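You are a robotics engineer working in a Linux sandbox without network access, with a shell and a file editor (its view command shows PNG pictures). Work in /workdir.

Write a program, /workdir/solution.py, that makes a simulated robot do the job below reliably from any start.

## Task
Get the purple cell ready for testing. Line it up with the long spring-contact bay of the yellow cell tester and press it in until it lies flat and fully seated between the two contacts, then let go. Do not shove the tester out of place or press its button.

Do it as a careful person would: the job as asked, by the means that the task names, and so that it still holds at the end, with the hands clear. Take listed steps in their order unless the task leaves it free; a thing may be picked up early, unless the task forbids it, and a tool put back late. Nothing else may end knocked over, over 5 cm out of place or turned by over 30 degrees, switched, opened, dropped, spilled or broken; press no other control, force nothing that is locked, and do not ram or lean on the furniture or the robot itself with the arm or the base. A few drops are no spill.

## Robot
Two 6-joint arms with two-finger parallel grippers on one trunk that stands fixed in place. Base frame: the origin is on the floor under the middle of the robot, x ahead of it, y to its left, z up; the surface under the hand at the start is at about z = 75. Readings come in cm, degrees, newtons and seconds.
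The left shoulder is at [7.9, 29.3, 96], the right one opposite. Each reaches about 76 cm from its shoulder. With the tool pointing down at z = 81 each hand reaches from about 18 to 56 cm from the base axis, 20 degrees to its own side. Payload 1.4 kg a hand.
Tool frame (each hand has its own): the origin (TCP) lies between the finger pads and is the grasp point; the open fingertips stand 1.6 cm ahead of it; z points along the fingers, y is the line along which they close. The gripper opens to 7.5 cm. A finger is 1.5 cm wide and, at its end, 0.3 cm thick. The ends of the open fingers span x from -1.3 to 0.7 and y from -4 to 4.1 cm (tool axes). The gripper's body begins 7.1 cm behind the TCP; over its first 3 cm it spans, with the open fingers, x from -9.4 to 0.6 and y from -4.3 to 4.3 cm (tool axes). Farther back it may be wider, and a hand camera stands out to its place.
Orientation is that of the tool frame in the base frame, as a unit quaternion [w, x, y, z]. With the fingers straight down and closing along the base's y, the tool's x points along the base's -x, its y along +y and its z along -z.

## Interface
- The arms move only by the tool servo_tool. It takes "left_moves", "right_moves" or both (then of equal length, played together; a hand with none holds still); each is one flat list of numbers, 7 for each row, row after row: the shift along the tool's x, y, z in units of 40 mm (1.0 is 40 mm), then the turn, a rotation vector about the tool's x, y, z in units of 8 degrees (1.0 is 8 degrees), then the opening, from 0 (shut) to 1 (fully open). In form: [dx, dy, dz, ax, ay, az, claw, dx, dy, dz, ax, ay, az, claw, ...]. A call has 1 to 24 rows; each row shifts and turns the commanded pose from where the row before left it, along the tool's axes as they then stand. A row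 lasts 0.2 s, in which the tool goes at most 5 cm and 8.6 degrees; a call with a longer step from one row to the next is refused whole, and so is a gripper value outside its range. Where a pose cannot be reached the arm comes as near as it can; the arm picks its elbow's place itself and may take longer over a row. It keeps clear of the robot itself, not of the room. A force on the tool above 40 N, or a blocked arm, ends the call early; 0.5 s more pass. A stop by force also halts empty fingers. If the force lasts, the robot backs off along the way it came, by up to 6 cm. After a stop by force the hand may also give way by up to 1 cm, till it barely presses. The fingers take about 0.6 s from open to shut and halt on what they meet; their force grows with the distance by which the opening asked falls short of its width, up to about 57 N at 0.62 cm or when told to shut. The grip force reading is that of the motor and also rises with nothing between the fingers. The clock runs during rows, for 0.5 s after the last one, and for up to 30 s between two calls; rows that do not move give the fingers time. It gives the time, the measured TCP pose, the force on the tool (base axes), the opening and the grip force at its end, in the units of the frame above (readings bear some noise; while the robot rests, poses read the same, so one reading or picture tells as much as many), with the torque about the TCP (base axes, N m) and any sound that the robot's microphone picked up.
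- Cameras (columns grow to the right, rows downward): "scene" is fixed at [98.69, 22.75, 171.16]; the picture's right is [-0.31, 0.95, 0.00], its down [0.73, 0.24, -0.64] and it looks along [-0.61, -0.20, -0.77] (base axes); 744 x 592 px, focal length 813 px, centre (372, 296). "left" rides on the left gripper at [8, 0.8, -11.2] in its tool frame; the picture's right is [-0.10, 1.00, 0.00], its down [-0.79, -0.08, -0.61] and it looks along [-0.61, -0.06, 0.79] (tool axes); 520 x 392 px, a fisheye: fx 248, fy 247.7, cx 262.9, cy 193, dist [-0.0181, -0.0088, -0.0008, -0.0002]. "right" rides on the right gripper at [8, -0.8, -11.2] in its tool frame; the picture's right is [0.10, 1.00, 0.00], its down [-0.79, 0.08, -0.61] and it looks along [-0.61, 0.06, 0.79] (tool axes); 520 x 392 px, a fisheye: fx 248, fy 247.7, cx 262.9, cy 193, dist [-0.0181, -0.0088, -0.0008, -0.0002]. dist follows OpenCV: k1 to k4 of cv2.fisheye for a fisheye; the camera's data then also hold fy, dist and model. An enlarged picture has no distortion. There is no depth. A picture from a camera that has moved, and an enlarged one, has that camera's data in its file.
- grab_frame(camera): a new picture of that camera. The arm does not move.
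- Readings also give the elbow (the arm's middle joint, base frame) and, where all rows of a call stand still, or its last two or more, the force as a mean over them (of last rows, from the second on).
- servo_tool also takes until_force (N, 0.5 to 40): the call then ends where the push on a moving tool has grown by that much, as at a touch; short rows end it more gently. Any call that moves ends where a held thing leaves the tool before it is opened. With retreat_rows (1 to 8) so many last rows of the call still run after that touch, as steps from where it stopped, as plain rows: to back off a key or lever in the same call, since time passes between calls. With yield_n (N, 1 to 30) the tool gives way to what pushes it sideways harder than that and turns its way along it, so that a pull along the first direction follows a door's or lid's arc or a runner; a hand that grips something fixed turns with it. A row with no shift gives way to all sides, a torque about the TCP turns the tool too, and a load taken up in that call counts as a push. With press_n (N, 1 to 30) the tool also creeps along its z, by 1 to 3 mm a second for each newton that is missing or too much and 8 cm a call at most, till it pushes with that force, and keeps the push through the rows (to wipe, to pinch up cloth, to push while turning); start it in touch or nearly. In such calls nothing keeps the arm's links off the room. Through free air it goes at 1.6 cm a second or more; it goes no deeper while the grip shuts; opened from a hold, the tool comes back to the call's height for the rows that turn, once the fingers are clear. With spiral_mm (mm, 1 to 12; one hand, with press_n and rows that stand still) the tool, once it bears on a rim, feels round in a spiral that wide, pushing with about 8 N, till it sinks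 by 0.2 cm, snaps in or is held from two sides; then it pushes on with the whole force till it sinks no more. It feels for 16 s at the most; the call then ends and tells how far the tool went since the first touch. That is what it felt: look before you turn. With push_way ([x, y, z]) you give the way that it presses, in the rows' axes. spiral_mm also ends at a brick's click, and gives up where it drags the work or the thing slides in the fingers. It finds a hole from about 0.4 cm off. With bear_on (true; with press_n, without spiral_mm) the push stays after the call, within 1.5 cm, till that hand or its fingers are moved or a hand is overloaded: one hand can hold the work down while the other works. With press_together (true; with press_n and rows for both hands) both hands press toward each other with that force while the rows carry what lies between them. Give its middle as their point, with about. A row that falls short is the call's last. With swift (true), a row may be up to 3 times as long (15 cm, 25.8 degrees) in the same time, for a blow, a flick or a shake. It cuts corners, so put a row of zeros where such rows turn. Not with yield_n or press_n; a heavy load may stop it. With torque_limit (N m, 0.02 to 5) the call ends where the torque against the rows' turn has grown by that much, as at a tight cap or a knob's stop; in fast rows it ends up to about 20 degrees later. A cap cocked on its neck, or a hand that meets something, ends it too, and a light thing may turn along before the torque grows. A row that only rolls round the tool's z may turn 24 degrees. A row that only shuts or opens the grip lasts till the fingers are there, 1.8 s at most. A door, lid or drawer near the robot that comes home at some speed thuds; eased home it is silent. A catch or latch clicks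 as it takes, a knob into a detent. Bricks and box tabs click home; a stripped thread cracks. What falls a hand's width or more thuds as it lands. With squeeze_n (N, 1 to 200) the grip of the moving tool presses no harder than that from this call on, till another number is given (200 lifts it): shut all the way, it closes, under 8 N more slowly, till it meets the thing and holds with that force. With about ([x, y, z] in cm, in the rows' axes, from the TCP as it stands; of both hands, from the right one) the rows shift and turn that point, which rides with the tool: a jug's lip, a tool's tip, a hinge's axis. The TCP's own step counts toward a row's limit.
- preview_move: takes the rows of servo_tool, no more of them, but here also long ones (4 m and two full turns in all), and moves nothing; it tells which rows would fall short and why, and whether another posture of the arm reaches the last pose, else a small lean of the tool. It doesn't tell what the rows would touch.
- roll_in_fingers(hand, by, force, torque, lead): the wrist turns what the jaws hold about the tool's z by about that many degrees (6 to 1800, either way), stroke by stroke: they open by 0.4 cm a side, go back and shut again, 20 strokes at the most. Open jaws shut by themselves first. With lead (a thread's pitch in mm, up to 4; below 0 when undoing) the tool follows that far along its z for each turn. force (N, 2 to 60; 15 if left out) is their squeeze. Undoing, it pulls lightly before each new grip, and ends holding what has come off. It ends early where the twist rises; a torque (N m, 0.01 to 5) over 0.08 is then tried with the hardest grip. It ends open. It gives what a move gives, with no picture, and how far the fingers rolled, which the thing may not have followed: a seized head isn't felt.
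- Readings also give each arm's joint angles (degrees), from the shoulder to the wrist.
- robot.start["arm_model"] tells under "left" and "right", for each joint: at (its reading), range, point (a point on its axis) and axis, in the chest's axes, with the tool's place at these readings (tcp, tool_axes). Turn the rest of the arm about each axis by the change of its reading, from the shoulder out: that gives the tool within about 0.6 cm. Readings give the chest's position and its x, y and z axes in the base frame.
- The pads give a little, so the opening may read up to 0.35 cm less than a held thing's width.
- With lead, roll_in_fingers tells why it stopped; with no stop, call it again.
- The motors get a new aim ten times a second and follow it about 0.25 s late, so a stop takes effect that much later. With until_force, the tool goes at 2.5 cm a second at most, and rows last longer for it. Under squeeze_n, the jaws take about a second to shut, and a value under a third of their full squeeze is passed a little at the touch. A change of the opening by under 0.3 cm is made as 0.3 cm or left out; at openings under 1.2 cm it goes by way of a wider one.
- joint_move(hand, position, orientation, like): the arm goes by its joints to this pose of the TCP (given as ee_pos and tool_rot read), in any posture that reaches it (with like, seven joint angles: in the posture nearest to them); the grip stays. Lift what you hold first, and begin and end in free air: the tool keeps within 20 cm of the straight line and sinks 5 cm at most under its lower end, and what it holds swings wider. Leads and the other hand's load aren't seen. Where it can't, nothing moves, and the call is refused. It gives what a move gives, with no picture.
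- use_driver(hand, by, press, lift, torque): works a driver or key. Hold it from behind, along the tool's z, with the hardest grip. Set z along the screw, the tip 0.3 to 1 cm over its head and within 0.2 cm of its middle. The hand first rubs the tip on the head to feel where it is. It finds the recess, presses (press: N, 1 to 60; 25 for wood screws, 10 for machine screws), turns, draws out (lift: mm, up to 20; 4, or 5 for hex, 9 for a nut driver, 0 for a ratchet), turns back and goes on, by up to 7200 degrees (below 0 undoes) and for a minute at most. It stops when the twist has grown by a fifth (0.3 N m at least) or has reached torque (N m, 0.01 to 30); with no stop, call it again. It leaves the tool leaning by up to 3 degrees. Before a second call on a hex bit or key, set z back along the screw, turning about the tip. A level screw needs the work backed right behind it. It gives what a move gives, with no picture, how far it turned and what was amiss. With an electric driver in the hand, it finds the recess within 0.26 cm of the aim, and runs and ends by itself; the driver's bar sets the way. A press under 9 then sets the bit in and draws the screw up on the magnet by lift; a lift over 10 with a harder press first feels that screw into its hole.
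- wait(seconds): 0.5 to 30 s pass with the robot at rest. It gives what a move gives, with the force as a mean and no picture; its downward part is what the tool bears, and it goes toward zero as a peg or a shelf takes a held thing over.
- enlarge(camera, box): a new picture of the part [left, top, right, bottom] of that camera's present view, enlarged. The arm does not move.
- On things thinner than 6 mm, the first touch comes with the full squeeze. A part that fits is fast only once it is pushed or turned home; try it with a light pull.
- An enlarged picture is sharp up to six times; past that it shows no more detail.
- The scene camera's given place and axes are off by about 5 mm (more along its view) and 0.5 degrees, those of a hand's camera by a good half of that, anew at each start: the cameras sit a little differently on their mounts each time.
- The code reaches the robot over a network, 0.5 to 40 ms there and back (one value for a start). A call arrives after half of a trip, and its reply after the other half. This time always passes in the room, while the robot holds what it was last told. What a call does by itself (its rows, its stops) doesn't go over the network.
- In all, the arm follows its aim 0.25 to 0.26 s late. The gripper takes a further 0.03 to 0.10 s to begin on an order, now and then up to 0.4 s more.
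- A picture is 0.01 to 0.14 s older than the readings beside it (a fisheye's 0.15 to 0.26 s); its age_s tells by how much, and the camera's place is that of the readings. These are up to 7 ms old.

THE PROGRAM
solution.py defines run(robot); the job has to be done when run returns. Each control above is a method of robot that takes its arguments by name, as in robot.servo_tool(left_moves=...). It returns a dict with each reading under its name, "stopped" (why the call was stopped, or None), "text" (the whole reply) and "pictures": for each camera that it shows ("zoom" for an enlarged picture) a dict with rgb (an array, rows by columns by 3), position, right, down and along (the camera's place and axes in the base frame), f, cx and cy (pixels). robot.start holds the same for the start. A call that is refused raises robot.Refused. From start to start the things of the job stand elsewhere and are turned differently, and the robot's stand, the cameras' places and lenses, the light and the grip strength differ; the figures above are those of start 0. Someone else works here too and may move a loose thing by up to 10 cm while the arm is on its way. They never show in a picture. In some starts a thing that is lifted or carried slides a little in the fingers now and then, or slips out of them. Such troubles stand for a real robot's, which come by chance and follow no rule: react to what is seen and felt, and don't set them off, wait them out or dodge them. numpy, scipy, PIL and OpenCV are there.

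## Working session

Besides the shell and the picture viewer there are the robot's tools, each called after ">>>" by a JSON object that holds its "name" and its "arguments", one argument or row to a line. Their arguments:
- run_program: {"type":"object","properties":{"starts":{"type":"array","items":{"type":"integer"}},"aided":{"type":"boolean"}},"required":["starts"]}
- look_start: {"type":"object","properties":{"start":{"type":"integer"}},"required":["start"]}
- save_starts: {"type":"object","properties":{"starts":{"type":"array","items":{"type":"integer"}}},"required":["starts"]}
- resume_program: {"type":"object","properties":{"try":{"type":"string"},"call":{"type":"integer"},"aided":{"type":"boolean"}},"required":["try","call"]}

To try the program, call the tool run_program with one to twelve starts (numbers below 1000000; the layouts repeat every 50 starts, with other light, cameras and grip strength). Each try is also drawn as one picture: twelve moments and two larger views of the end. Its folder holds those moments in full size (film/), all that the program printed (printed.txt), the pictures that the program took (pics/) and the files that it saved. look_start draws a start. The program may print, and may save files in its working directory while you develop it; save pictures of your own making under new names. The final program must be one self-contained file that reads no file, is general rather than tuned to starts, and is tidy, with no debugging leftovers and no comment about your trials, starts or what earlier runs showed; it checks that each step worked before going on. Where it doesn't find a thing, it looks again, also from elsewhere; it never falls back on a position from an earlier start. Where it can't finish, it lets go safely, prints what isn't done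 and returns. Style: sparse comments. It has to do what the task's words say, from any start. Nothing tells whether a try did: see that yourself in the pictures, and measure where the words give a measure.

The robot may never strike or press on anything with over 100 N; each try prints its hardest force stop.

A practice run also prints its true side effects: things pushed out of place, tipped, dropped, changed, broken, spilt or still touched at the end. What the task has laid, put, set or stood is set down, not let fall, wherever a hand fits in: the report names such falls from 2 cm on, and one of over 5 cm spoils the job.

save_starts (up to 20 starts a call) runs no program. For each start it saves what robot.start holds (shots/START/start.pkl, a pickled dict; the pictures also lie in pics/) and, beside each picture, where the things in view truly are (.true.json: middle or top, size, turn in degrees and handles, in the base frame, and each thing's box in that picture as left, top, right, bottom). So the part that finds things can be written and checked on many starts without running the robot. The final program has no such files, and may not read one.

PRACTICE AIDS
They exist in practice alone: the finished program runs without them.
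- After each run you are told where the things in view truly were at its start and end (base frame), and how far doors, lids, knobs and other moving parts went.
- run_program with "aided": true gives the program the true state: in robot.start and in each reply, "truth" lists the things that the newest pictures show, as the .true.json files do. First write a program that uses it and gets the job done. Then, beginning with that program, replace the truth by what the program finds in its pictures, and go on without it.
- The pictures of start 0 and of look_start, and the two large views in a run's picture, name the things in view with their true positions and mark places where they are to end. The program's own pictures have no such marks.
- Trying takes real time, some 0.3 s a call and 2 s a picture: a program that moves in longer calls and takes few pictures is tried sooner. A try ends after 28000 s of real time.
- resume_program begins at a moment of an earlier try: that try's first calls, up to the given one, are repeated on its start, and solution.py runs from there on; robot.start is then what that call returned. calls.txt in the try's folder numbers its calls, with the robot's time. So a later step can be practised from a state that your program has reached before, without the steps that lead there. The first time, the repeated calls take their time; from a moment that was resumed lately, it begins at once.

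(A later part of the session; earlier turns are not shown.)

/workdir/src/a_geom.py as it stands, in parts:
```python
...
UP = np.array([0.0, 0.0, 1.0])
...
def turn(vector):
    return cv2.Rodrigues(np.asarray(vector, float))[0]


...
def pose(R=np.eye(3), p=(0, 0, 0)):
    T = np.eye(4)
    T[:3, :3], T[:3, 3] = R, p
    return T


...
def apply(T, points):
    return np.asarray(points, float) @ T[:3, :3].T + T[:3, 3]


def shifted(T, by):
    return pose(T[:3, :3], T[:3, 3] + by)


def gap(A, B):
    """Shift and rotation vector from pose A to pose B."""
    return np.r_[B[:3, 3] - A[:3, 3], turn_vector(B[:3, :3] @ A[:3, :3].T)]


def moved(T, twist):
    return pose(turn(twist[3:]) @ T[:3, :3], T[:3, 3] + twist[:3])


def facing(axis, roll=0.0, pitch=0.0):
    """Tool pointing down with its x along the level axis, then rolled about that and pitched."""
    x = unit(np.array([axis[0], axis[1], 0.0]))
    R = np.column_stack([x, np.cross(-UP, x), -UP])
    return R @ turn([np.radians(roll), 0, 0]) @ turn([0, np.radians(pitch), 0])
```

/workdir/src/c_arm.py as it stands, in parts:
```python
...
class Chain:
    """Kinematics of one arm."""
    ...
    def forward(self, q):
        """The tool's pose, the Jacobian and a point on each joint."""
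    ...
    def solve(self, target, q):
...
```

```bash
cd /workdir; cat > src/d_hand.py <<'E'
class Hand:
    """One arm with its gripper and camera. aim is the commanded pose, which the soft arm trails."""

    STIFFNESS = np.array([80, 80, 80, 10, 10, 10]) * 100.0
    STICTION = np.radians([0.17, 0.7, 0.3, 0.25, 0.35, 0.45])

    def __init__(self, robot, name):
        self.robot, self.name = robot, name
        self.chain = Chain(robot.start, name)
        self.reading = robot.start
        self.aim, self.opening = self.tool, 7.5
        self.heard = []

    @property
    def tool(self):
        w, x, y, z = self.reading[self.name + "_tool_rot"]
        return pose(Rotation.from_quat([x, y, z, w]).as_matrix(), self.reading[self.name + "_ee_pos"])

    @property
    def joints(self):
        return np.radians(self.reading[self.name + "_joint angles"])[self.chain.used]

    def send(self, poses, rest=0, **options):
        claw, rows = float(np.clip(self.opening / 7.5, 0, 1)), []
        for T in poses:
            g, R = gap(self.aim, T), self.aim[:3, :3]
            rows.append([*(g[:3] @ R / 4), *(np.degrees(g[3:] @ R) / 8), claw])
            self.aim = T
        rows += [[0, 0, 0, 0, 0, 0, claw]] * rest
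        for i in range(0, len(rows), 24):
            moves = {self.name + "_moves": [float(v) for row in rows[i:i + 24] for v in row]}
            self.reading = self.robot.servo_tool(**moves, **options)
            self.heard.append(str(self.reading.get("heard", "")))

    def line(self, A, B, step):
        g = gap(A, B)
        count = int(np.ceil(max(np.linalg.norm(g[:3]) / step, np.degrees(np.linalg.norm(g[3:])) / 7, 1e-3)))
        return [moved(A, g * (i + 1) / count) for i in range(count)]

    def jump(self, T):
        x, y, z, w = Rotation.from_matrix(T[:3, :3]).as_quat()
        self.reading = self.robot.joint_move(hand=self.name, position=[float(v) for v in T[:3, 3]],
                                             orientation=[float(w), float(x), float(y), float(z)])
        self.aim = T

    def lead(self):
        """How far each joint's aim is ahead of the joint."""
        return np.linalg.solve(self.chain.forward(self.joints)[1], gap(self.tool, self.aim))

    def aim_for(self, offsets):
        q = self.joints
        return moved(self.tool, gap(self.chain.forward(q)[0], self.chain.forward(q + offsets)[0]))

    def jacobian(self, point):
        T, J, _ = self.chain.forward(self.joints)
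        return np.vstack([J[:3] + np.cross(J[3:].T, T[:3, :3] @ point).T, J[3:]])

    def nudge(self, point, shift, twist=np.zeros(3), step=0.4):
        """A small move of a point of the tool, with the joints' stiction taken up beforehand.

        The tool is left free to roll about its x axis, so that few joints have to move.
        """
        R = self.tool[:3, :3]
        weights = np.zeros((6, 6))
        weights[:3, :3], weights[3:, 3:] = np.eye(3), np.diag([0.5, 5, 5]) @ R.T
        J = weights @ self.jacobian(point)
        change = np.linalg.solve(J.T @ J + np.diag([1, 1, 12, 1, 1, 0.3]), J.T @ weights @ np.r_[shift, twist])
        lead, way = self.lead(), np.sign(change)
        share = np.clip(np.abs(change) * np.linalg.norm(J, axis=0) / 0.03 - 0.5, 0, 1)
        lead = share * way * np.clip(way * lead, self.STICTION, 2.2 * self.STICTION)
        first, last = self.aim_for(lead), self.aim_for(lead + change)
        poses = self.line(first, last, step)
        self.send(poses if len(poses) == 1 else self.line(self.aim, first, 3) + poses, rest=1)


E
cat > body.py <<'E'
def run(robot):
    np.set_printoptions(precision=2,suppress=True,linewidth=220)
    L,Rr=Hand(robot,'left'),Hand(robot,'right')
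    print(robot.preview_move(left_moves=[0,0,0,0,0,0,1])['text'])
    Rr.jump(pose(facing([-1,0]),[27,-35,98])); print(Rr.reading['text'])
    P=np.array([-.3,0,1.2]); Rt=turn(UP*np.pi/4)
    for axis,roll,xy in(([1,1],-10,[52.4,4.2]),([1,1],-22,[59.5,4.2]),([-1,-1],30,[59.5,4.2]),([-1,-1],0,[45.3,4.2])):
        T0=pose(facing(axis,roll),[*xy,86]); L.opening=1.5
        L.jump(shifted(T0,3*UP)); print('jump',gap(L.tool,L.aim)[:3],np.degrees(L.lead()),np.degrees(L.joints),L.reading['t'])
        L.send(L.line(L.aim,T0,1),rest=1); print('down',np.degrees(L.lead()))
        def err(goal): return goal-apply(L.tool,P)
        def go(goal,tag):
            g=gap(L.tool,T0)[3:]; x=L.tool[:3,0]; g=g-x*(g@x)
            L.nudge(P,err(goal),g); print(tag,-err(goal)@Rt,np.degrees(gap(T0,L.tool)[3:]@Rt),'lead',np.degrees(L.lead()),L.reading['left_ft_force']@Rt)
        goal=apply(T0,P)+Rt@[.3,-.3,-.5]
        for i in range(5): go(goal,'settle')
        for i in range(5):
            goal=goal-.25*UP; go(goal,'  sink')
        for i in range(2):
            goal=goal+.8*UP; go(goal,'  rise')
E
cat src/a_geom.py src/b_vision.py src/c_arm.py src/d_hand.py body.py > solution.py
```

```text
(no output)
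```

>>> {"name": "run_program", "arguments": {
  "starts": [4],
  "aided": true
}}

```text
start 4: the program ran to its end; ended at 67 s after 58 calls; force stops 0; side effects: none; picture: runs/010_start4/film.png
truly, at the start (base frame, cm): lithium cell middle [40.8, -5.6, 75.7], turned -57.0 degrees; tester bay top [52.4, 4.2, 76.2], turned 45.0 degrees; cell tester middle [50.6, 6.0, 76.2], turned 45.0 degrees; right pad reverse key middle [41.9, -25.7, 77.5], slid to -0.0 (shut 0.0, open 0.2); test button middle [52.0, 7.4, 76.5], slid to -0.0 (shut 0.0, open 0.2); left pad reverse key middle [46.1, -20.5, 77.5], slid to -0.0 (shut 0.0, open 0.2); lithium cell middle [43.0, -22.1, 75.9], turned -129.0 degrees; remote control lid middle [44.6, -23.4, 77.0], turned to -0.0 degrees (shut 0.0, open 125.0); left pad inner key middle [46.2, -22.4, 77.5], slid to -0.0 (shut 0.0, open 0.2); right pad inner key middle [43.8, -25.7, 77.5], slid to -0.0 (shut 0.0, open 0.2); right pad outer key middle [42.1, -27.5, 77.5], slid to -0.0 (shut 0.0, open 0.2); left pad outer key middle [48.1, -20.4, 77.5], slid to -0.0 (shut 0.0, open 0.2); right pad forward key middle [44.0, -27.5, 77.5], slid to -0.0 (shut 0.0, open 0.2); left pad forward key middle [48.2, -22.3, 77.5], slid to -0.0 (shut 0.0, open 0.2); remote control middle [44.6, -23.5, 76.0], turned -129.0 degrees; near small motor flag middle [43.0, -31.3, 75.8], turned to -0.0 degrees (shut 0.0, open 360.0)
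truly, at the end (base frame, cm): lithium cell middle [40.8, -5.6, 75.7], turned -57.0 degrees; tester bay top [52.4, 4.2, 76.2], turned 45.0 degrees; cell tester middle [50.6, 6.0, 76.2], turned 45.0 degrees; test button middle [52.0, 7.4, 76.5], slid to -0.0 (shut 0.0, open 0.2); craft stick offcut middle [65.5, 5.5, 75.1], turned -35.0 degrees; craft stick middle [61.9, -7.4, 75.1], turned -132.0 degrees; lithium cell middle [25.5, -41.8, 76.1], turned -134.0 degrees; cell tray middle [27.2, -43.5, 75.7], turned -135.0 degrees; craft stick middle [67.6, -1.7, 75.1], turned -127.0 degrees; craft stick middle [66.7, -4.6, 75.1], turned -132.0 degrees; left pad outer key middle [48.1, -20.4, 77.5], slid to -0.0 (shut 0.0, open 0.2); left pad reverse key middle [46.1, -20.5, 77.5], slid to -0.0 (shut 0.0, open 0.2); near gear motor flag middle [40.4, -32.7, 75.5], turned to 0.0 degrees (shut 0.0, open 360.0); right pad outer key middle [42.1, -27.5, 77.5], slid to -0.0 (shut 0.0, open 0.2); spare motor middle [15.9, -45.6, 75.8], turned -75.0 degrees; right pad reverse key middle [41.9, -25.7, 77.5], slid to -0.0 (shut 0.0, open 0.2)
truly, parts that move: right pad reverse key slides from 0 (shut) to 2 (open) mm: -0 at the start, -0 to -0 on the way, -0 at the end; test button slides from 0 (shut) to 2 (open) mm: -0 at the start, -0 to -0 on the way, -0 at the end; left pad reverse key slides from 0 (shut) to 2 (open) mm: -0 at the start, -0 to -0 on the way, -0 at the end; remote control lid turns from 0 (shut) to 125 (open) degrees: -0 at the start, -0 to -0 on the way, -0 at the end; left pad inner key slides from 0 (shut) to 2 (open) mm: -0 at the start, -0 to -0 on the way, -0 at the end; right pad inner key slides from 0 (shut) to 2 (open) mm: -0 at the start, -0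 to -0 on the way, -0 at the end; right pad outer key slides from 0 (shut) to 2 (open) mm: -0 at the start, -0 to -0 on the way, -0 at the end; left pad outer key slides from 0 (shut) to 2 (open) mm: -0 at the start, -0 to -0 on the way, -0 at the end
] lead [ 0.06 -0.67 -0.37  0.3  -0.46 -0.1 ] [ 3.25 -4.24 -1.7 ]
settle [-0.06  0.25 -0.13] [-0.27  0.28  0.14] lead [-0.14 -0.82  0.23 -0.55 -0.55 -0.07] [-2.33  2.19 -2.1 ]
settle [-0.04 -0.2   0.36] [-1.26 -0.28 -0.11] lead [ 0.03  0.08  0.29 -0.69 -0.1   0.01] [-0.49  1.34  0.  ]
  sink [0.08 0.02 0.2 ] [-0.62  0.03  0.09] lead [-0.08  0.73  0.49 -0.12  0.03 -0.03] [ 0.21 -0.92  1.1 ]
  sink [-0.04 -0.08  0.23] [-0.61 -0.24  0.06] lead [ 0.06  1.12 -0.34  0.07  0.18 -0.11] [-0.64  2.33  1.5 ]
  sink [ 0.05 -0.02 -0.17] [-0.47  0.09  0.08] lead [-0.09  0.98 -0.2   0.16 -0.22 -0.06] [ 0.   -0.14  0.9 ]
  sink [-0.12 -0.04 -0.2 ] [-0.21  0.07 -0.07] lead [ 0.05  0.72  0.1   0.1   0.28 -0.06] [-1.48  2.33  0.8 ]
  sink [ 0.03  0.07 -0.06] [-0.01  0.26 -0.01] lead [-0.06  0.47  0.38 -0.4   0.24  0.03] [-3.61  6.29  1.1 ]
  rise [-0.16  0.09 -0.25] [ 0.11  0.18 -0.15] lead [ 0.05 -1.13  0.49 -0.4  -0.03  0.06] [ 3.68 -6.79 -0.5 ]
  rise [0.03 0.12 0.04] [-0.33  0.15  0.06] lead [-0.1  -1.39  0.7  -0.65 -0.37  0.02] [ 1.63 -4.74 -1.8 ]
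jump [0.15 0.08 0.57] [-0.15 -0.98  0.44 -0.27  0.08  0.29] [28.3 53.2 49.3 78.4 89.9 72.9] 52.6
down [-0.18 -0.38  0.22 -0.15  0.19  0.16]
settle [-0.02 -0.02 -0.01] [-0.26 -0.02  0.03] lead [-0.23  0.43  0.23 -0.6   0.09 -0.07] [-2.69  6.08  0.2 ]
settle [-0.02 -0.04  0.09] [-0.36  0.03  0.03] lead [-0.09  0.08  0.06 -0.03  0.06 -0.05] [-0.    1.41 -0.3 ]
settle [-0.07  0.01 -0.01] [-0.26 -0.02  0.13] lead [-0.08  0.85 -0.29  0.18  0.05 -0.21] [-0.42  1.84  0.9 ]
settle [ 0.   -0.02  0.06] [-0.26 -0.02  0.13] lead [-0.18 -0.15  0.41 -0.46 -0.04 -0.28] [-0.92  0.64  1.  ]
settle [-0.07 -0.07 -0.01] [-0.26 -0.02  0.03] lead [-0.11  0.64  0.09  0.04  0.   -0.13] [ 0.21 -0.78  1.4 ]
  sink [-0.02 -0.05  0.05] [-0.26 -0.02  0.13] lead [-0.19  0.97 -0.38  0.34  0.11 -0.15] [-0.07  2.19 -0.2 ]
  sink [-0.1   0.07 -0.32] [0.41 0.08 0.03] lead [-0.11  0.6  -0.07 -0.21  0.02 -0.16] [-3.32 10.82 -0.7 ]
  sink [-0.03 -0.09 -0.03] [0.04 0.11 0.03] lead [-0.18 -0.86  0.21 -0.22  0.14 -0.03] [ 2.69 -7.92 -0.8 ]
  sink [-0.04 -0.02  0.05] [ 0.42 -0.18  0.03] lead [-0.12  0.72  0.11 -0.11  0.16 -0.15] [-0.99  0.71  1.4 ]
  sink [ 0.03 -0.09 -0.04] [ 0.11 -0.04  0.03] lead [-0.13  1.04 -0.68  0.57 -0.16  0.01] [-0.35  1.48  1.2 ]
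  rise [-0.11  0.37 -0.37] [0.85 0.27 0.18] lead [-0.17 -1.16 -0.06 -0.03 -0.38 -0.2 ] [-0.07 -3.18 -0.8 ]
  rise [-0.   -0.06  0.01] [-0.87 -0.01  0.03] lead [-0.18 -1.25 -0.13 -0.18 -0.33 -0.22] [ 0.21 -0.49 -2.2 ]
```

```bash
cd /workdir; head -60 $(ls -d runs/* | tail -1)/printed.txt | grep -v '^left_\|^right_\|^chest'
```

```text
every row is in reach
t: 1.2
jump [-0.01 -0.3  -0.47] [ 0.21  0.74 -0.34 -0.18 -0.21 -0.13] [  32.8   50.9   51.9   67.2   88.1 -101.7] 2.8
down [ 0.14  0.78 -0.18  0.04 -0.21 -0.1 ]
settle [ 0.05 -0.04  0.08] [-0.55  0.02 -0.01] lead [-0.1   0.65  0.36 -0.52 -0.3  -0.36] [-1.84  1.84  0.3 ]
settle [-0.13 -0.05 -0.04] [-0.55  0.02 -0.01] lead [ 0.03  0.81 -0.32  0.45  0.09 -0.14] [ 0.92 -0.64  1.6 ]
settle [0.08 0.08 0.  ] [-0.44 -0.01  0.1 ] lead [-0.07 -0.65 -0.08  0.2  -0.03 -0.01] [ 1.7  -7.35 -1.  ]
settle [-0.1  -0.01  0.1 ] [-0.45 -0.03 -0.11] lead [ 0.04 -0.01  0.3  -0.62 -0.06 -0.01] [-0.99  5.09 -0.6 ]
settle [ 0.06 -0.09  0.01] [-0.69 -0.03  0.1 ] lead [-0.12  0.7  -0.02 -0.27  0.02 -0.06] [-0.64  0.78 -0.3 ]
  sink [-0.1  -0.    0.01] [-0.29  0.04 -0.01] lead [ 0.06  0.73 -0.01  0.2   0.01 -0.1 ] [0.78 0.21 1.1 ]
  sink [ 0.07  0.08 -0.17] [0.11 0.13 0.09] lead [-0.05  0.44  0.2  -0.47  0.08  0.02] [-1.48  7.   -0.4 ]
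  sink [-0.04 -0.04 -0.  ] [ 0.02 -0.09 -0.  ] lead [ 0.08  0.67  0.03 -0.41  0.16 -0.08] [-1.41  7.92 -0.5 ]
  sink [ 0.16 -0.07  0.14] [-0.23 -0.1   0.11] lead [-0.02  0.99 -0.31  0.2  -0.05  0.04] [-1.06  5.73  1.4 ]
  sink [-0.1  -0.04 -0.19] [ 0.22  0.07 -0.06] lead [ 0.08  0.8  -0.07  0.25  0.06 -0.05] [-1.27  7.07  0.8 ]
  rise [ 0.03  0.36 -0.48] [0.73 0.12 0.09] lead [-0.08 -1.23  0.07 -0.3  -0.08  0.02] [-0.21  0.35 -2.2 ]
  rise [-0.13 -0.16  0.34] [-1.32 -0.04 -0.11] lead [ 0.02 -0.86 -0.33  0.21 -0.27 -0.06] [ 0.92 -3.75 -0.6 ]
jump [ 0.02 -0.01 -0.62] [-0.15  0.89 -0.53  0.24 -0.5  -0.27] [  28.2   56.6   44.2   57.5   84.3 -105.5] 18.7
down [-0.08  0.46  0.55 -0.58 -0.45 -0.2 ]
settle [-0.02 -0.06 -0.07] [-0.37 -0.1  -0.05] lead [-0.22  0.48  0.08 -0.53 -0.51 -0.41] [-1.48  3.61  0.7 ]
settle [ 0.08  0.13 -0.09] [-0.22 -0.02  0.04] lead [-0.12 -0.51 -0.52  0.48 -0.18  0.08] [  4.45 -13.51  -1.2 ]
settle [-0.16 -0.01 -0.1 ] [-0.23 -0.06 -0.17] lead [-0.02 -0.91  0.35 -0.59 -0.26  0.03] [ 1.34 -1.2  -1.3 ]
settle [ 0.    0.06 -0.12] [-0.22 -0.02  0.04] lead [-0.17 -1.01 -0.02 -0.11 -0.26 -0.01] [-1.27  1.41 -2.2 ]
settle [-0.01 -0.07  0.04] [-0.7   0.03 -0.04] lead [ 0.01 -0.89 -0.24  0.23 -0.02 -0.  ] [ 2.33 -6.43 -0.2 ]
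  sink [ 0.01 -0.06  0.19] [-0.64 -0.11 -0.01] lead [-0.02  0.93 -0.12  0.18  0.28 -0.01] [-1.13  1.98  1.  ]
  sink [-0.04  0.02 -0.35] [-0.18  0.06 -0.09] lead [-0.02  0.73 -0.36  0.2   0.05  0.06] [-2.55  7.07 -0.7 ]
  sink [ 0.01 -0.06  0.14] [-0.35  0.01 -0.03] lead [-0.   -0.8   0.5  -0.36  0.05  0.02] [ 0.49 -3.75  0.2 ]
  sink [-0.09 -0.18  0.26] [-0.65 -0.13 -0.11] lead [-0.02  1.19 -0.61  0.56  0.34 -0.03] [ 1.34 -5.3   1.6 ]
  sink [-0.02  0.41 -0.68] [0.85 0.44 0.12] lead [-0.03  0.84 -0.4   0.04  0.13 -0.03] [-5.02 14.21 -0.2 ]
  rise [-0.08  0.01 -0.38] [-0.22 -0.04 -0.07] lead [ 0.05 -1.37  0.13 -0.29 -0.16  0.01] [ 0.49 -0.35 -2.7 ]
  rise [0.03 0.02 0.27] [-1.12 -0.04  0.02] lead [-0.13 -1.08 -0.02  0.15 -0.3   0.01] [ 1.7  -2.69 -1.9 ]
jump [-0.08  0.16 -0.39] [-0.23  0.24  0.33  0.   -0.39  0.23] [18.6 59.5 42.3 50.3 77.5 66.3] 36.2
down [-0.26  0.61 -0.23  0.29 -0.48  0.21]
settle [-0.02 -0.09  0.24] [-0.83 -0.18 -0.07] lead [-0.34  0.57  0.48 -0.78 -0.53  0.13] [-1.48  2.9   0.7 ]
settle [ 0.13  0.11 -0.15] [-0.56 -0.11  0.13] lead [-0.2   0.9  -0.73  0.69 -0.09  0.06] [-0.07 -0.92  0.7 ]
settle [-0.06 -0.06 -0.12] [-0.92 -0.11  0.02] lead [ 0.06 -0.67 -0.37  0.3  -0.46 -0.1 ] [ 3.25 -4.24 -1.7 ]
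settle [-0.06  0.25 -0.13] [-0.27  0.28  0.14] lead [-0.14 -0.82  0.23 -0.55 -0.55 -0.07] [-2.33  2.19 -2.1 ]
settle [-0.04 -0.2   0.36] [-1.26 -0.28 -0.11] lead [ 0.03  0.08  0.29 -0.69 -0.1   0.01] [-0.49  1.34  0.  ]
  sink [0.08 0.02 0.2 ] [-0.62  0.03  0.09] lead [-0.08  0.73  0.49 -0.12  0.03 -0.03] [ 0.21 -0.92  1.1 ]
  sink [-0.04 -0.08  0.23] [-0.61 -0.24  0.06] lead [ 0.06  1.12 -0.34  0.07  0.18 -0.11] [-0.64  2.33  1.5 ]
  sink [ 0.05 -0.02 -0.17] [-0.47  0.09  0.08] lead [-0.09  0.98 -0.2   0.16 -0.22 -0.06] [ 0.   -0.14  0.9 ]
  sink [-0.12 -0.04 -0.2 ] [-0.21  0.07 -0.07] lead [ 0.05  0.72  0.1   0.1   0.28 -0.06] [-1.48  2.33  0.8 ]
  sink [ 0.03  0.07 -0.06] [-0.01  0.26 -0.01] lead [-0.06  0.47  0.38 -0.4   0.24  0.03] [-3.61  6.29  1.1 ]
```

```bash
cd /workdir && ls && wc -l src/*.py && cat src/a_geom.py src/b_vision.py
```

```text
body.py
cal.pkl
calib.py
exp_lib.py
kin.py
mont.py
mot.py
pics
runs
shots
solution.py
src
start0
t1.py
t2.py
t3.py
tabulate_starts.py
util.py
   75 src/a_geom.py
  295 src/b_vision.py
   38 src/c_arm.py
   75 src/d_hand.py
  483 total
"""Seat the purple cell in the bay of the yellow tester, plus end to the plus contact.

Lengths are in cm. The tester's frame has its origin on the table under the middle of the
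bay, x toward the plus post and y toward the label.
"""
import cv2
import numpy as np
from scipy.ndimage import gaussian_filter1d
from scipy.optimize import least_squares
from scipy.spatial.transform import Rotation

UP = np.array([0.0, 0.0, 1.0])
TABLE = 75.0
DECK, RAIL, POST = 1.2, 1.64, 2.5
CELL_R, CELL_HALF, CELL_ROUND, NUB = 0.70, 2.435, 0.08, 0.13
TIP = np.array([0.0, 0.0, 1.6])


class Trouble(Exception):
    """A step did not work out."""


# ---------------------------------------------------------------- geometry

def unit(v):
    return v / np.maximum(np.linalg.norm(v, axis=-1, keepdims=True), 1e-9)


def turn(vector):
    return cv2.Rodrigues(np.asarray(vector, float))[0]


def turn_vector(R):
    return Rotation.from_matrix(R).as_rotvec()


def turn_onto(a, b):
    n = np.cross(a, b)
    return turn(unit(n) * np.arctan2(np.linalg.norm(n), a @ b))


def pose(R=np.eye(3), p=(0, 0, 0)):
    T = np.eye(4)
    T[:3, :3], T[:3, 3] = R, p
    return T


def inverse(T):
    return pose(T[:3, :3].T, -T[:3, :3].T @ T[:3, 3])


def apply(T, points):
    return np.asarray(points, float) @ T[:3, :3].T + T[:3, 3]


def shifted(T, by):
    return pose(T[:3, :3], T[:3, 3] + by)


def gap(A, B):
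    """Shift and rotation vector from pose A to pose B."""
    return np.r_[B[:3, 3] - A[:3, 3], turn_vector(B[:3, :3] @ A[:3, :3].T)]


def moved(T, twist):
    return pose(turn(twist[3:]) @ T[:3, :3], T[:3, 3] + twist[:3])


def facing(axis, roll=0.0, pitch=0.0):
    """Tool pointing down with its x along the level axis, then rolled about that and pitched."""
    x = unit(np.array([axis[0], axis[1], 0.0]))
    R = np.column_stack([x, np.cross(-UP, x), -UP])
    return R @ turn([np.radians(roll), 0, 0]) @ turn([0, np.radians(pitch), 0])


# ---------------------------------------------------------------- pictures

class View:
    """A pinhole picture; place is the camera's pose in the base frame, as read."""

    def __init__(self, picture):
        self.rgb = np.ascontiguousarray(picture["rgb"], dtype=np.uint8)
        self.f, self.centre = picture["f"], np.array([picture["cx"], picture["cy"]]) - 0.5
        self.place = camera_pose(picture)
        self.smooth = cv2.GaussianBlur(self.rgb.astype(np.float32), (0, 0), 1.0)

    def pixels(self, points):
        return self.centre + self.f * points[..., :2] / points[..., 2:]

    def rays(self, pixels):
        return unit(np.concatenate([(pixels - self.centre) / self.f,
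                                    np.ones(pixels.shape[:-1] + (1,))], -1))

    def colours(self, pixels):
        pixels = pixels.astype(np.float32)
        return cv2.remap(self.smooth, pixels[..., 0], pixels[..., 1], cv2.INTER_LINEAR,
                         borderMode=cv2.BORDER_REPLICATE)

    def inside(self, pixels, margin=3):
        return np.all((pixels > margin) & (pixels < np.array(self.rgb.shape[1::-1]) - 1 - margin), -1)

    def on_level(self, pixels, height, place):
        rays = self.rays(pixels) @ place[:3, :3].T
        return place[:3, 3] + rays * ((height - place[2, 3]) / np.minimum(rays[..., 2:], -0.05))

    def edges(self, pixels, normals, weights, reach):
        """Offset and strength of the steepest rise in weighted colour along each normal."""
        steps = np.arange(-reach - 3, reach + 3.1, 0.5)
        line = pixels[:, None] + steps[:, None] * normals[:, None]
        side = np.stack([-normals[:, 1], normals[:, 0]], -1)[:, None]
        colours = sum(self.colours(line + k * side) for k in (-2, 0, 2)) / 3
        slope = 2 * gaussian_filter1d((colours * weights[:, None]).sum(-1), 1.5, axis=1, order=1)
        slope, steps = slope[:, 5:-5], steps[5:-5]
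        peak = np.clip(slope.argmax(1), 1, len(steps) - 2)
        a, b, c = (slope[np.arange(len(peak)), peak + k] for k in (-1, 0, 1))
        offset = steps[peak] + 0.5 * np.clip(0.5 * (a - c) / np.minimum(a - 2 * b + c, -1e-6), -1, 1)
        return offset, np.where((np.abs(offset) < reach) & self.inside(pixels), b, 0)


def camera_pose(picture):
    axes = np.column_stack([picture["right"], picture["down"], picture["along"]])
    return pose(Rotation.from_matrix(axes).as_matrix(), picture["position"])


def raw_pixels(picture, points):
    """Where points in a camera's own frame lie in its unenlarged picture."""
    across = np.maximum(np.hypot(points[:, 0], points[:, 1]), 1e-9)
    angle = np.arctan2(across, points[:, 2])
    if picture.get("model") == "fisheye":
        radius = angle * (1 + sum(k * angle ** (2 * i + 2) for i, k in enumerate(picture["dist"])))
    else:
        radius = np.tan(np.minimum(angle, 1.4))
    return [picture["cx"], picture["cy"]] + picture["f"] * points[:, :2] * (radius / across)[:, None]


def hue_sat_value(colours):
    hsv = cv2.cvtColor(colours.astype(np.float32), cv2.COLOR_RGB2HSV)
    return hsv[..., 0], hsv[..., 1], hsv[..., 2]


def is_purple(colours):
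    h, s, v = hue_sat_value(colours)
    return (h > 247) & (h < 292) & (s > 0.3) & (s * v > 14)


def is_yellow(colours):
    h, s, v = hue_sat_value(colours)
    return (h > 30) & (h < 64) & (s > 0.48) & (v > 45)


def blobs(mask, join):
    """Pixel lists of the mask's patches, largest first; gaps up to join pixels are bridged."""
    mask = cv2.morphologyEx(mask.astype(np.uint8), cv2.MORPH_OPEN, np.ones((2, 2), np.uint8)) & mask
    size = int(join) | 1
    joined = cv2.dilate(mask, cv2.getStructuringElement(cv2.MORPH_ELLIPSE, (size, size)))
    count, labels = cv2.connectedComponents(joined)
    labels = labels * mask
    sizes = np.bincount(labels.ravel(), minlength=count)
    return [np.argwhere(labels == i)[:, ::-1].astype(float)
            for i in np.argsort(-sizes[1:])[:12] + 1 if sizes[i] >= 25]


# ---------------------------------------------------------------- the tester

def tester_edges(eye):
    """Points on the tester's sharp edges, their directions, and the colour that rises to their left."""
    lines = []

    def box(x0, x1, y0, y1, z, weights, sides="brtl", spacing=0.12):
        corners = [(x0, y0, z), (x1, y0, z), (x1, y1, z), (x0, y1, z)]
        lines.extend((corners[i], corners[(i + 1) % 4], weights, spacing)
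                     for i in range(4) if "brtl"[i] in sides)

    bright, black = (0.3, 0.4, 0.3), (-0.5, -0.5, 0)
    box(-2.4, 2.4, 4.0, 6.0, 1.26, bright)
    box(-2.6, 2.6, 3.8, 6.2, 1.22, black)
    box(-2.16, -0.72, 4.125, 5.125, 1.26, (0, -0.5, -0.5), "btl")
    box(-0.72, 0.72, 4.125, 5.125, 1.26, (0, 0, -1), "bt")
    box(0.72, 2.16, 4.125, 5.125, 1.26, (-0.6, 0, -0.4))
    box(-3.1, 0.1, 1.7, 3.0, 1.26, bright)
    box(-3.3, 0.3, 1.5, 3.2, 1.22, black)
    box(2.71, 3.19, -0.6, 0.6, POST, (1, -1, 0), spacing=0.05)
    box(-3.19, -2.71, -0.6, 0.6, POST, (-1, 0, 1), "bt", 0.05)
    box(-3.135, -2.765, -0.06, 0.06, POST, (0.5, 0.5, 0), spacing=0.04)
    box(2.765, 3.135, -0.06, 0.06, POST, (0, 0.5, 0.5), "lr", 0.04)
    box(2.89, 3.01, -0.185, 0.185, POST, (0, 0.5, 0.5), "bt", 0.04)
    for low, high in ((0.81, 1.04), (-1.04, -0.81)):
        box(-2.5, 2.5, low, high, DECK if eye[1] < low else RAIL, black, "b", 0.2)
        box(-2.5, 2.5, low, high, DECK if eye[1] > high else RAIL, black, "t", 0.2)
    out = []
    for a, b, weights, spacing in lines:
        a, b = np.array(a), np.array(b)
        shares = np.linspace(0, 1, max(2, int(np.linalg.norm(b - a) / spacing)) + 2)[1:-1]
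        out += [(a + s * (b - a), unit(b - a), weights) for s in shares]
    return [np.array(column, float) for column in zip(*out)]


def tester_plan(scale):
    """Top view of the tester, 9 cm square about (0, 2.5), as maps of yellow, pale, red and green."""
    plan = np.zeros((9 * scale, 9 * scale, 4), np.float32)
    for x0, x1, y0, y1, colour in (
            (-3.8, 3.8, -1.5, 3.7, 0), (-3, 3, 3.7, 6.6, 0), (-2.6, 2.6, 3.8, 6.2, None),
            (-2.4, 2.4, 4, 6, 1), (-2.16, -0.72, 4.1, 5.1, 2), (-0.72, 0.72, 4.1, 5.1, 0),
            (0.72, 2.16, 4.1, 5.1, 3), (-3.3, 0.3, 1.5, 3.2, None), (-3.1, 0.1, 1.7, 3, 1),
            (1.4, 2.6, 1.9, 3.1, None), (-3.2, 3.2, -1.05, 1.05, None), (-2.6, 2.6, -0.75, 0.75, 0)):
        patch = plan[round((7 - y1) * scale):round((7 - y0) * scale),
                     round((x0 + 4.5) * scale):round((x1 + 4.5) * scale)]
        patch[:] = 0 if colour is None else np.eye(4)[colour]
    return plan - plan.mean((0, 1))


def match_tester(view, guess, angles, sizes, scale=10):
    """Rough pose of the tester in the camera's frame: the best match of its plan near a guess."""
    middle = np.array([0, 2.5, DECK])
    steps = (np.arange(15 * scale) + 0.5) / scale - 7.5
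    x, y = np.meshgrid(steps, -steps)
    pixels = view.pixels(apply(guess, np.stack([x, y, 0 * x], -1) + middle))
    colours = view.colours(pixels) * view.inside(pixels, 0)[..., None]
    h, s, v = hue_sat_value(colours)
    yellow = is_yellow(colours)
    if yellow.sum() < 3 * scale ** 2:
        return None
    light = np.percentile(v[yellow], 60)
    maps = np.stack([yellow, (s < 0.3) & (v > 0.7 * light), ((h < 18) | (h > 340)) & (s > 0.4) & (v > 45),
                     (h > 105) & (h < 175) & (s > 0.33) & (v > 40)], -1).astype(np.float32)
    plan, best = tester_plan(scale), None
    half = (len(steps) - 1) / 2
    for angle in angles:
        for size in sizes:
            warp = cv2.getRotationMatrix2D((half, half), -angle, size)
            scores = cv2.matchTemplate(cv2.warpAffine(maps, warp, maps.shape[:2]), plan, cv2.TM_CCORR)
            _, score, _, corner = cv2.minMaxLoc(scores)
            if best is None or score > best[0]:
                spot = cv2.invertAffineTransform(warp) @ [*(np.array(corner) + (len(plan) - 1) / 2), 1]
                best = score, angle, size, (spot - half) / scale
    _, angle, size, (dx, dy) = best
    R = guess[:3, :3] @ turn(np.radians(angle) * UP)
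    return pose(R, size * apply(guess, middle + [dx, -dy, 0]) - R @ middle)


def fit_tester(view, guess, tilt_doubt):
    """Pose of the tester in the camera's frame from its edges, and how many of them agree."""
    T, per_cm = guess, view.f / guess[2, 3]
    for reach in (0.3, 0.2, 0.12, 0.06, 0.04, 0.03):
        reach = max(2.5, reach * per_cm)
        points, directions, weights = tester_edges(inverse(T)[:3, 3])
        pixels = view.pixels(apply(T, points))
        along = unit(view.pixels(apply(T, points + 0.01 * directions)) - pixels)
        normals = np.stack([along[:, 1], -along[:, 0]], -1)
        offset, strength = view.edges(pixels, normals, weights, reach)
        good = strength > max(3.0, 0.15 * np.percentile(strength, 90))
        if good.sum() < 30:
            return T, 0
        points, normals, found = points[good], normals[good], (pixels + offset[:, None] * normals)[good]
        scale = max(0.5, reach / 6)

        def misses(x):
            trial = T @ pose(turn(x[3:]), x[:3])
            off = ((view.pixels(apply(trial, points)) - found) * normals).sum(1)
            return np.r_[softened(off, scale), scale * (guess[:3, 2] @ trial[:3, :2]) / np.radians(tilt_doubt)]

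        fit = least_squares(misses, np.zeros(6), method="lm", x_scale=[1, 1, 1, 0.2, 0.2, 0.2], max_nfev=150)
        T = T @ pose(turn(fit.x[3:]), fit.x[:3])
    return T, int((np.abs(fit.fun[:-2]) < 0.65).sum())


def softened(misses, scale):
    """Residuals whose squares add up to a Cauchy loss."""
    return np.sign(misses) * scale * np.sqrt(np.log1p((misses / scale) ** 2))


# ---------------------------------------------------------------- the cell

class Rod:
    """The middle of the cell's purple body and the direction of its axis."""

    def __init__(self, middle, axis):
        self.middle, self.axis = np.asarray(middle, float), unit(np.asarray(axis, float))

    def seen_from(self, T):
        return Rod(apply(T, self.middle), T[:3, :3] @ self.axis)

    def toward(self, direction):
        return Rod(self.middle, self.axis if self.axis @ direction >= 0 else -self.axis)

    def across(self):
        """Unit vectors across the axis: toward the frame's origin, and to the side."""
        near = unit(self.axis * (self.middle @ self.axis) - self.middle)
        return near, np.cross(self.axis, near)

    def changed(self, x):
        near, side = self.across()
        return Rod(self.middle + x[:3], self.axis + x[3] * near + x[4] * side)


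def cell_outline(rod):
    """Points and surface normals round the outline of a cell given in the camera's frame."""
    near, side = rod.across()
    limb = np.arccos(min(0.9, CELL_R / max(-(rod.middle @ near), 1e-6)))
    inner_half, inner_r = CELL_HALF - CELL_ROUND, CELL_R - CELL_ROUND
    points, normals = [], []
    for sign in (-1, 1):
        normal = np.cos(limb) * near + sign * np.sin(limb) * side
        points.append(rod.middle + np.outer(np.linspace(-2.25, 2.25, 46), rod.axis) + CELL_R * normal)
        normals.append(np.tile(normal, (46, 1)))
        end, out = rod.middle + sign * inner_half * rod.axis, sign * rod.axis
        angles = np.linspace(-limb, limb, 32) if end @ out > 0 else np.linspace(limb, 2 * np.pi - limb, 32)
        radial = np.outer(np.cos(angles[1:-1]), near) + np.outer(np.sin(angles[1:-1]), side)
        rim = end + inner_r * radial
        normal = unit(radial * abs(end @ out) + np.outer(np.abs((rim * radial).sum(1) + CELL_ROUND), out))
        points.append(rim + CELL_ROUND * normal)
        normals.append(normal)
    return np.vstack(points), np.vstack(normals)


def fit_cell(view, patch, guess, prior):
    """The cell in the camera's frame and the share of its outline that is seen.

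    It is first fitted to the hull of its purple patch, then to the edges; prior(rod) gives
    further residuals in units of their doubt.
    """
    angles = np.linspace(0, 2 * np.pi, 72, endpoint=False)
    directions = np.array([np.cos(angles), np.sin(angles)])
    extent = (cv2.convexHull(patch.astype(np.float32))[:, 0] @ directions).max(0)
    per_cm, rod = view.f / guess.middle[2], guess
    for scale in (0.5 * per_cm, 0.06 * per_cm):
        def hull_misses(x):
            trial = rod.changed(x)
            off = (view.pixels(cell_outline(trial)[0]) @ directions).max(0) - extent
            return np.r_[softened(off, scale), 0.08 * per_cm * prior(trial)]

        rod = rod.changed(least_squares(hull_misses, np.zeros(5), method="lm", max_nfev=200).x)
    for reach in (0.14, 0.08, 0.05, 0.04):
        reach = max(2.5, reach * per_cm)
        points, outward = cell_outline(rod)
        pixels = view.pixels(points)
        normals = unit(view.pixels(points - 0.01 * outward) - pixels)
        offset, strength = view.edges(pixels, normals, np.tile([0.2, -1, 0.8], (len(pixels), 1)), reach)
        found = pixels + offset[:, None] * normals
        good = (strength > 1.5) & is_purple(view.colours((found + 3.5 * normals)[None]))[0]
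        if good.sum() < 20:
            return rod, 0.0
        scale = max(0.7, reach / 6)

        def edge_misses(x):
            trial = rod.changed(x)
            off = ((view.pixels(cell_outline(trial)[0]) - found) * normals).sum(1)
            return np.r_[softened(off[good], scale), 1.5 * scale * prior(trial)]

        fit = least_squares(edge_misses, np.zeros(5), method="lm", max_nfev=200)
        rod = rod.changed(fit.x)
    return rod, float((np.abs(fit.fun[:good.sum()]) < 1.0).sum() / len(good))


def lying_cells(view, place, height):
    """Purple patches of about a cell's size, each with the rod it would be at that height."""
    per_cm = view.f / np.linalg.norm(view.on_level(np.array(view.rgb.shape[1::-1]) / 2, height, place)
                                     - place[:3, 3])
    found = []
    for patch in blobs(is_purple(view.smooth), max(3, 0.25 * per_cm)):
        spots = view.on_level(cv2.convexHull(patch.astype(np.float32))[:, 0], height, place)
        box = cv2.minAreaRect(spots[:, :2].astype(np.float32))
        corners = cv2.boxPoints(box)
        axis = max(corners[1] - corners[0], corners[2] - corners[1], key=np.linalg.norm)
        filled = len(patch) / max(cv2.contourArea(cv2.convexHull(patch.astype(np.float32))), 1)
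        if 3.2 < max(box[1]) < 8 and 0.8 < min(box[1]) < 3.2 and filled > 0.45:
            found.append((patch, Rod([*box[0], height], [*axis, 0])))
    return found
```

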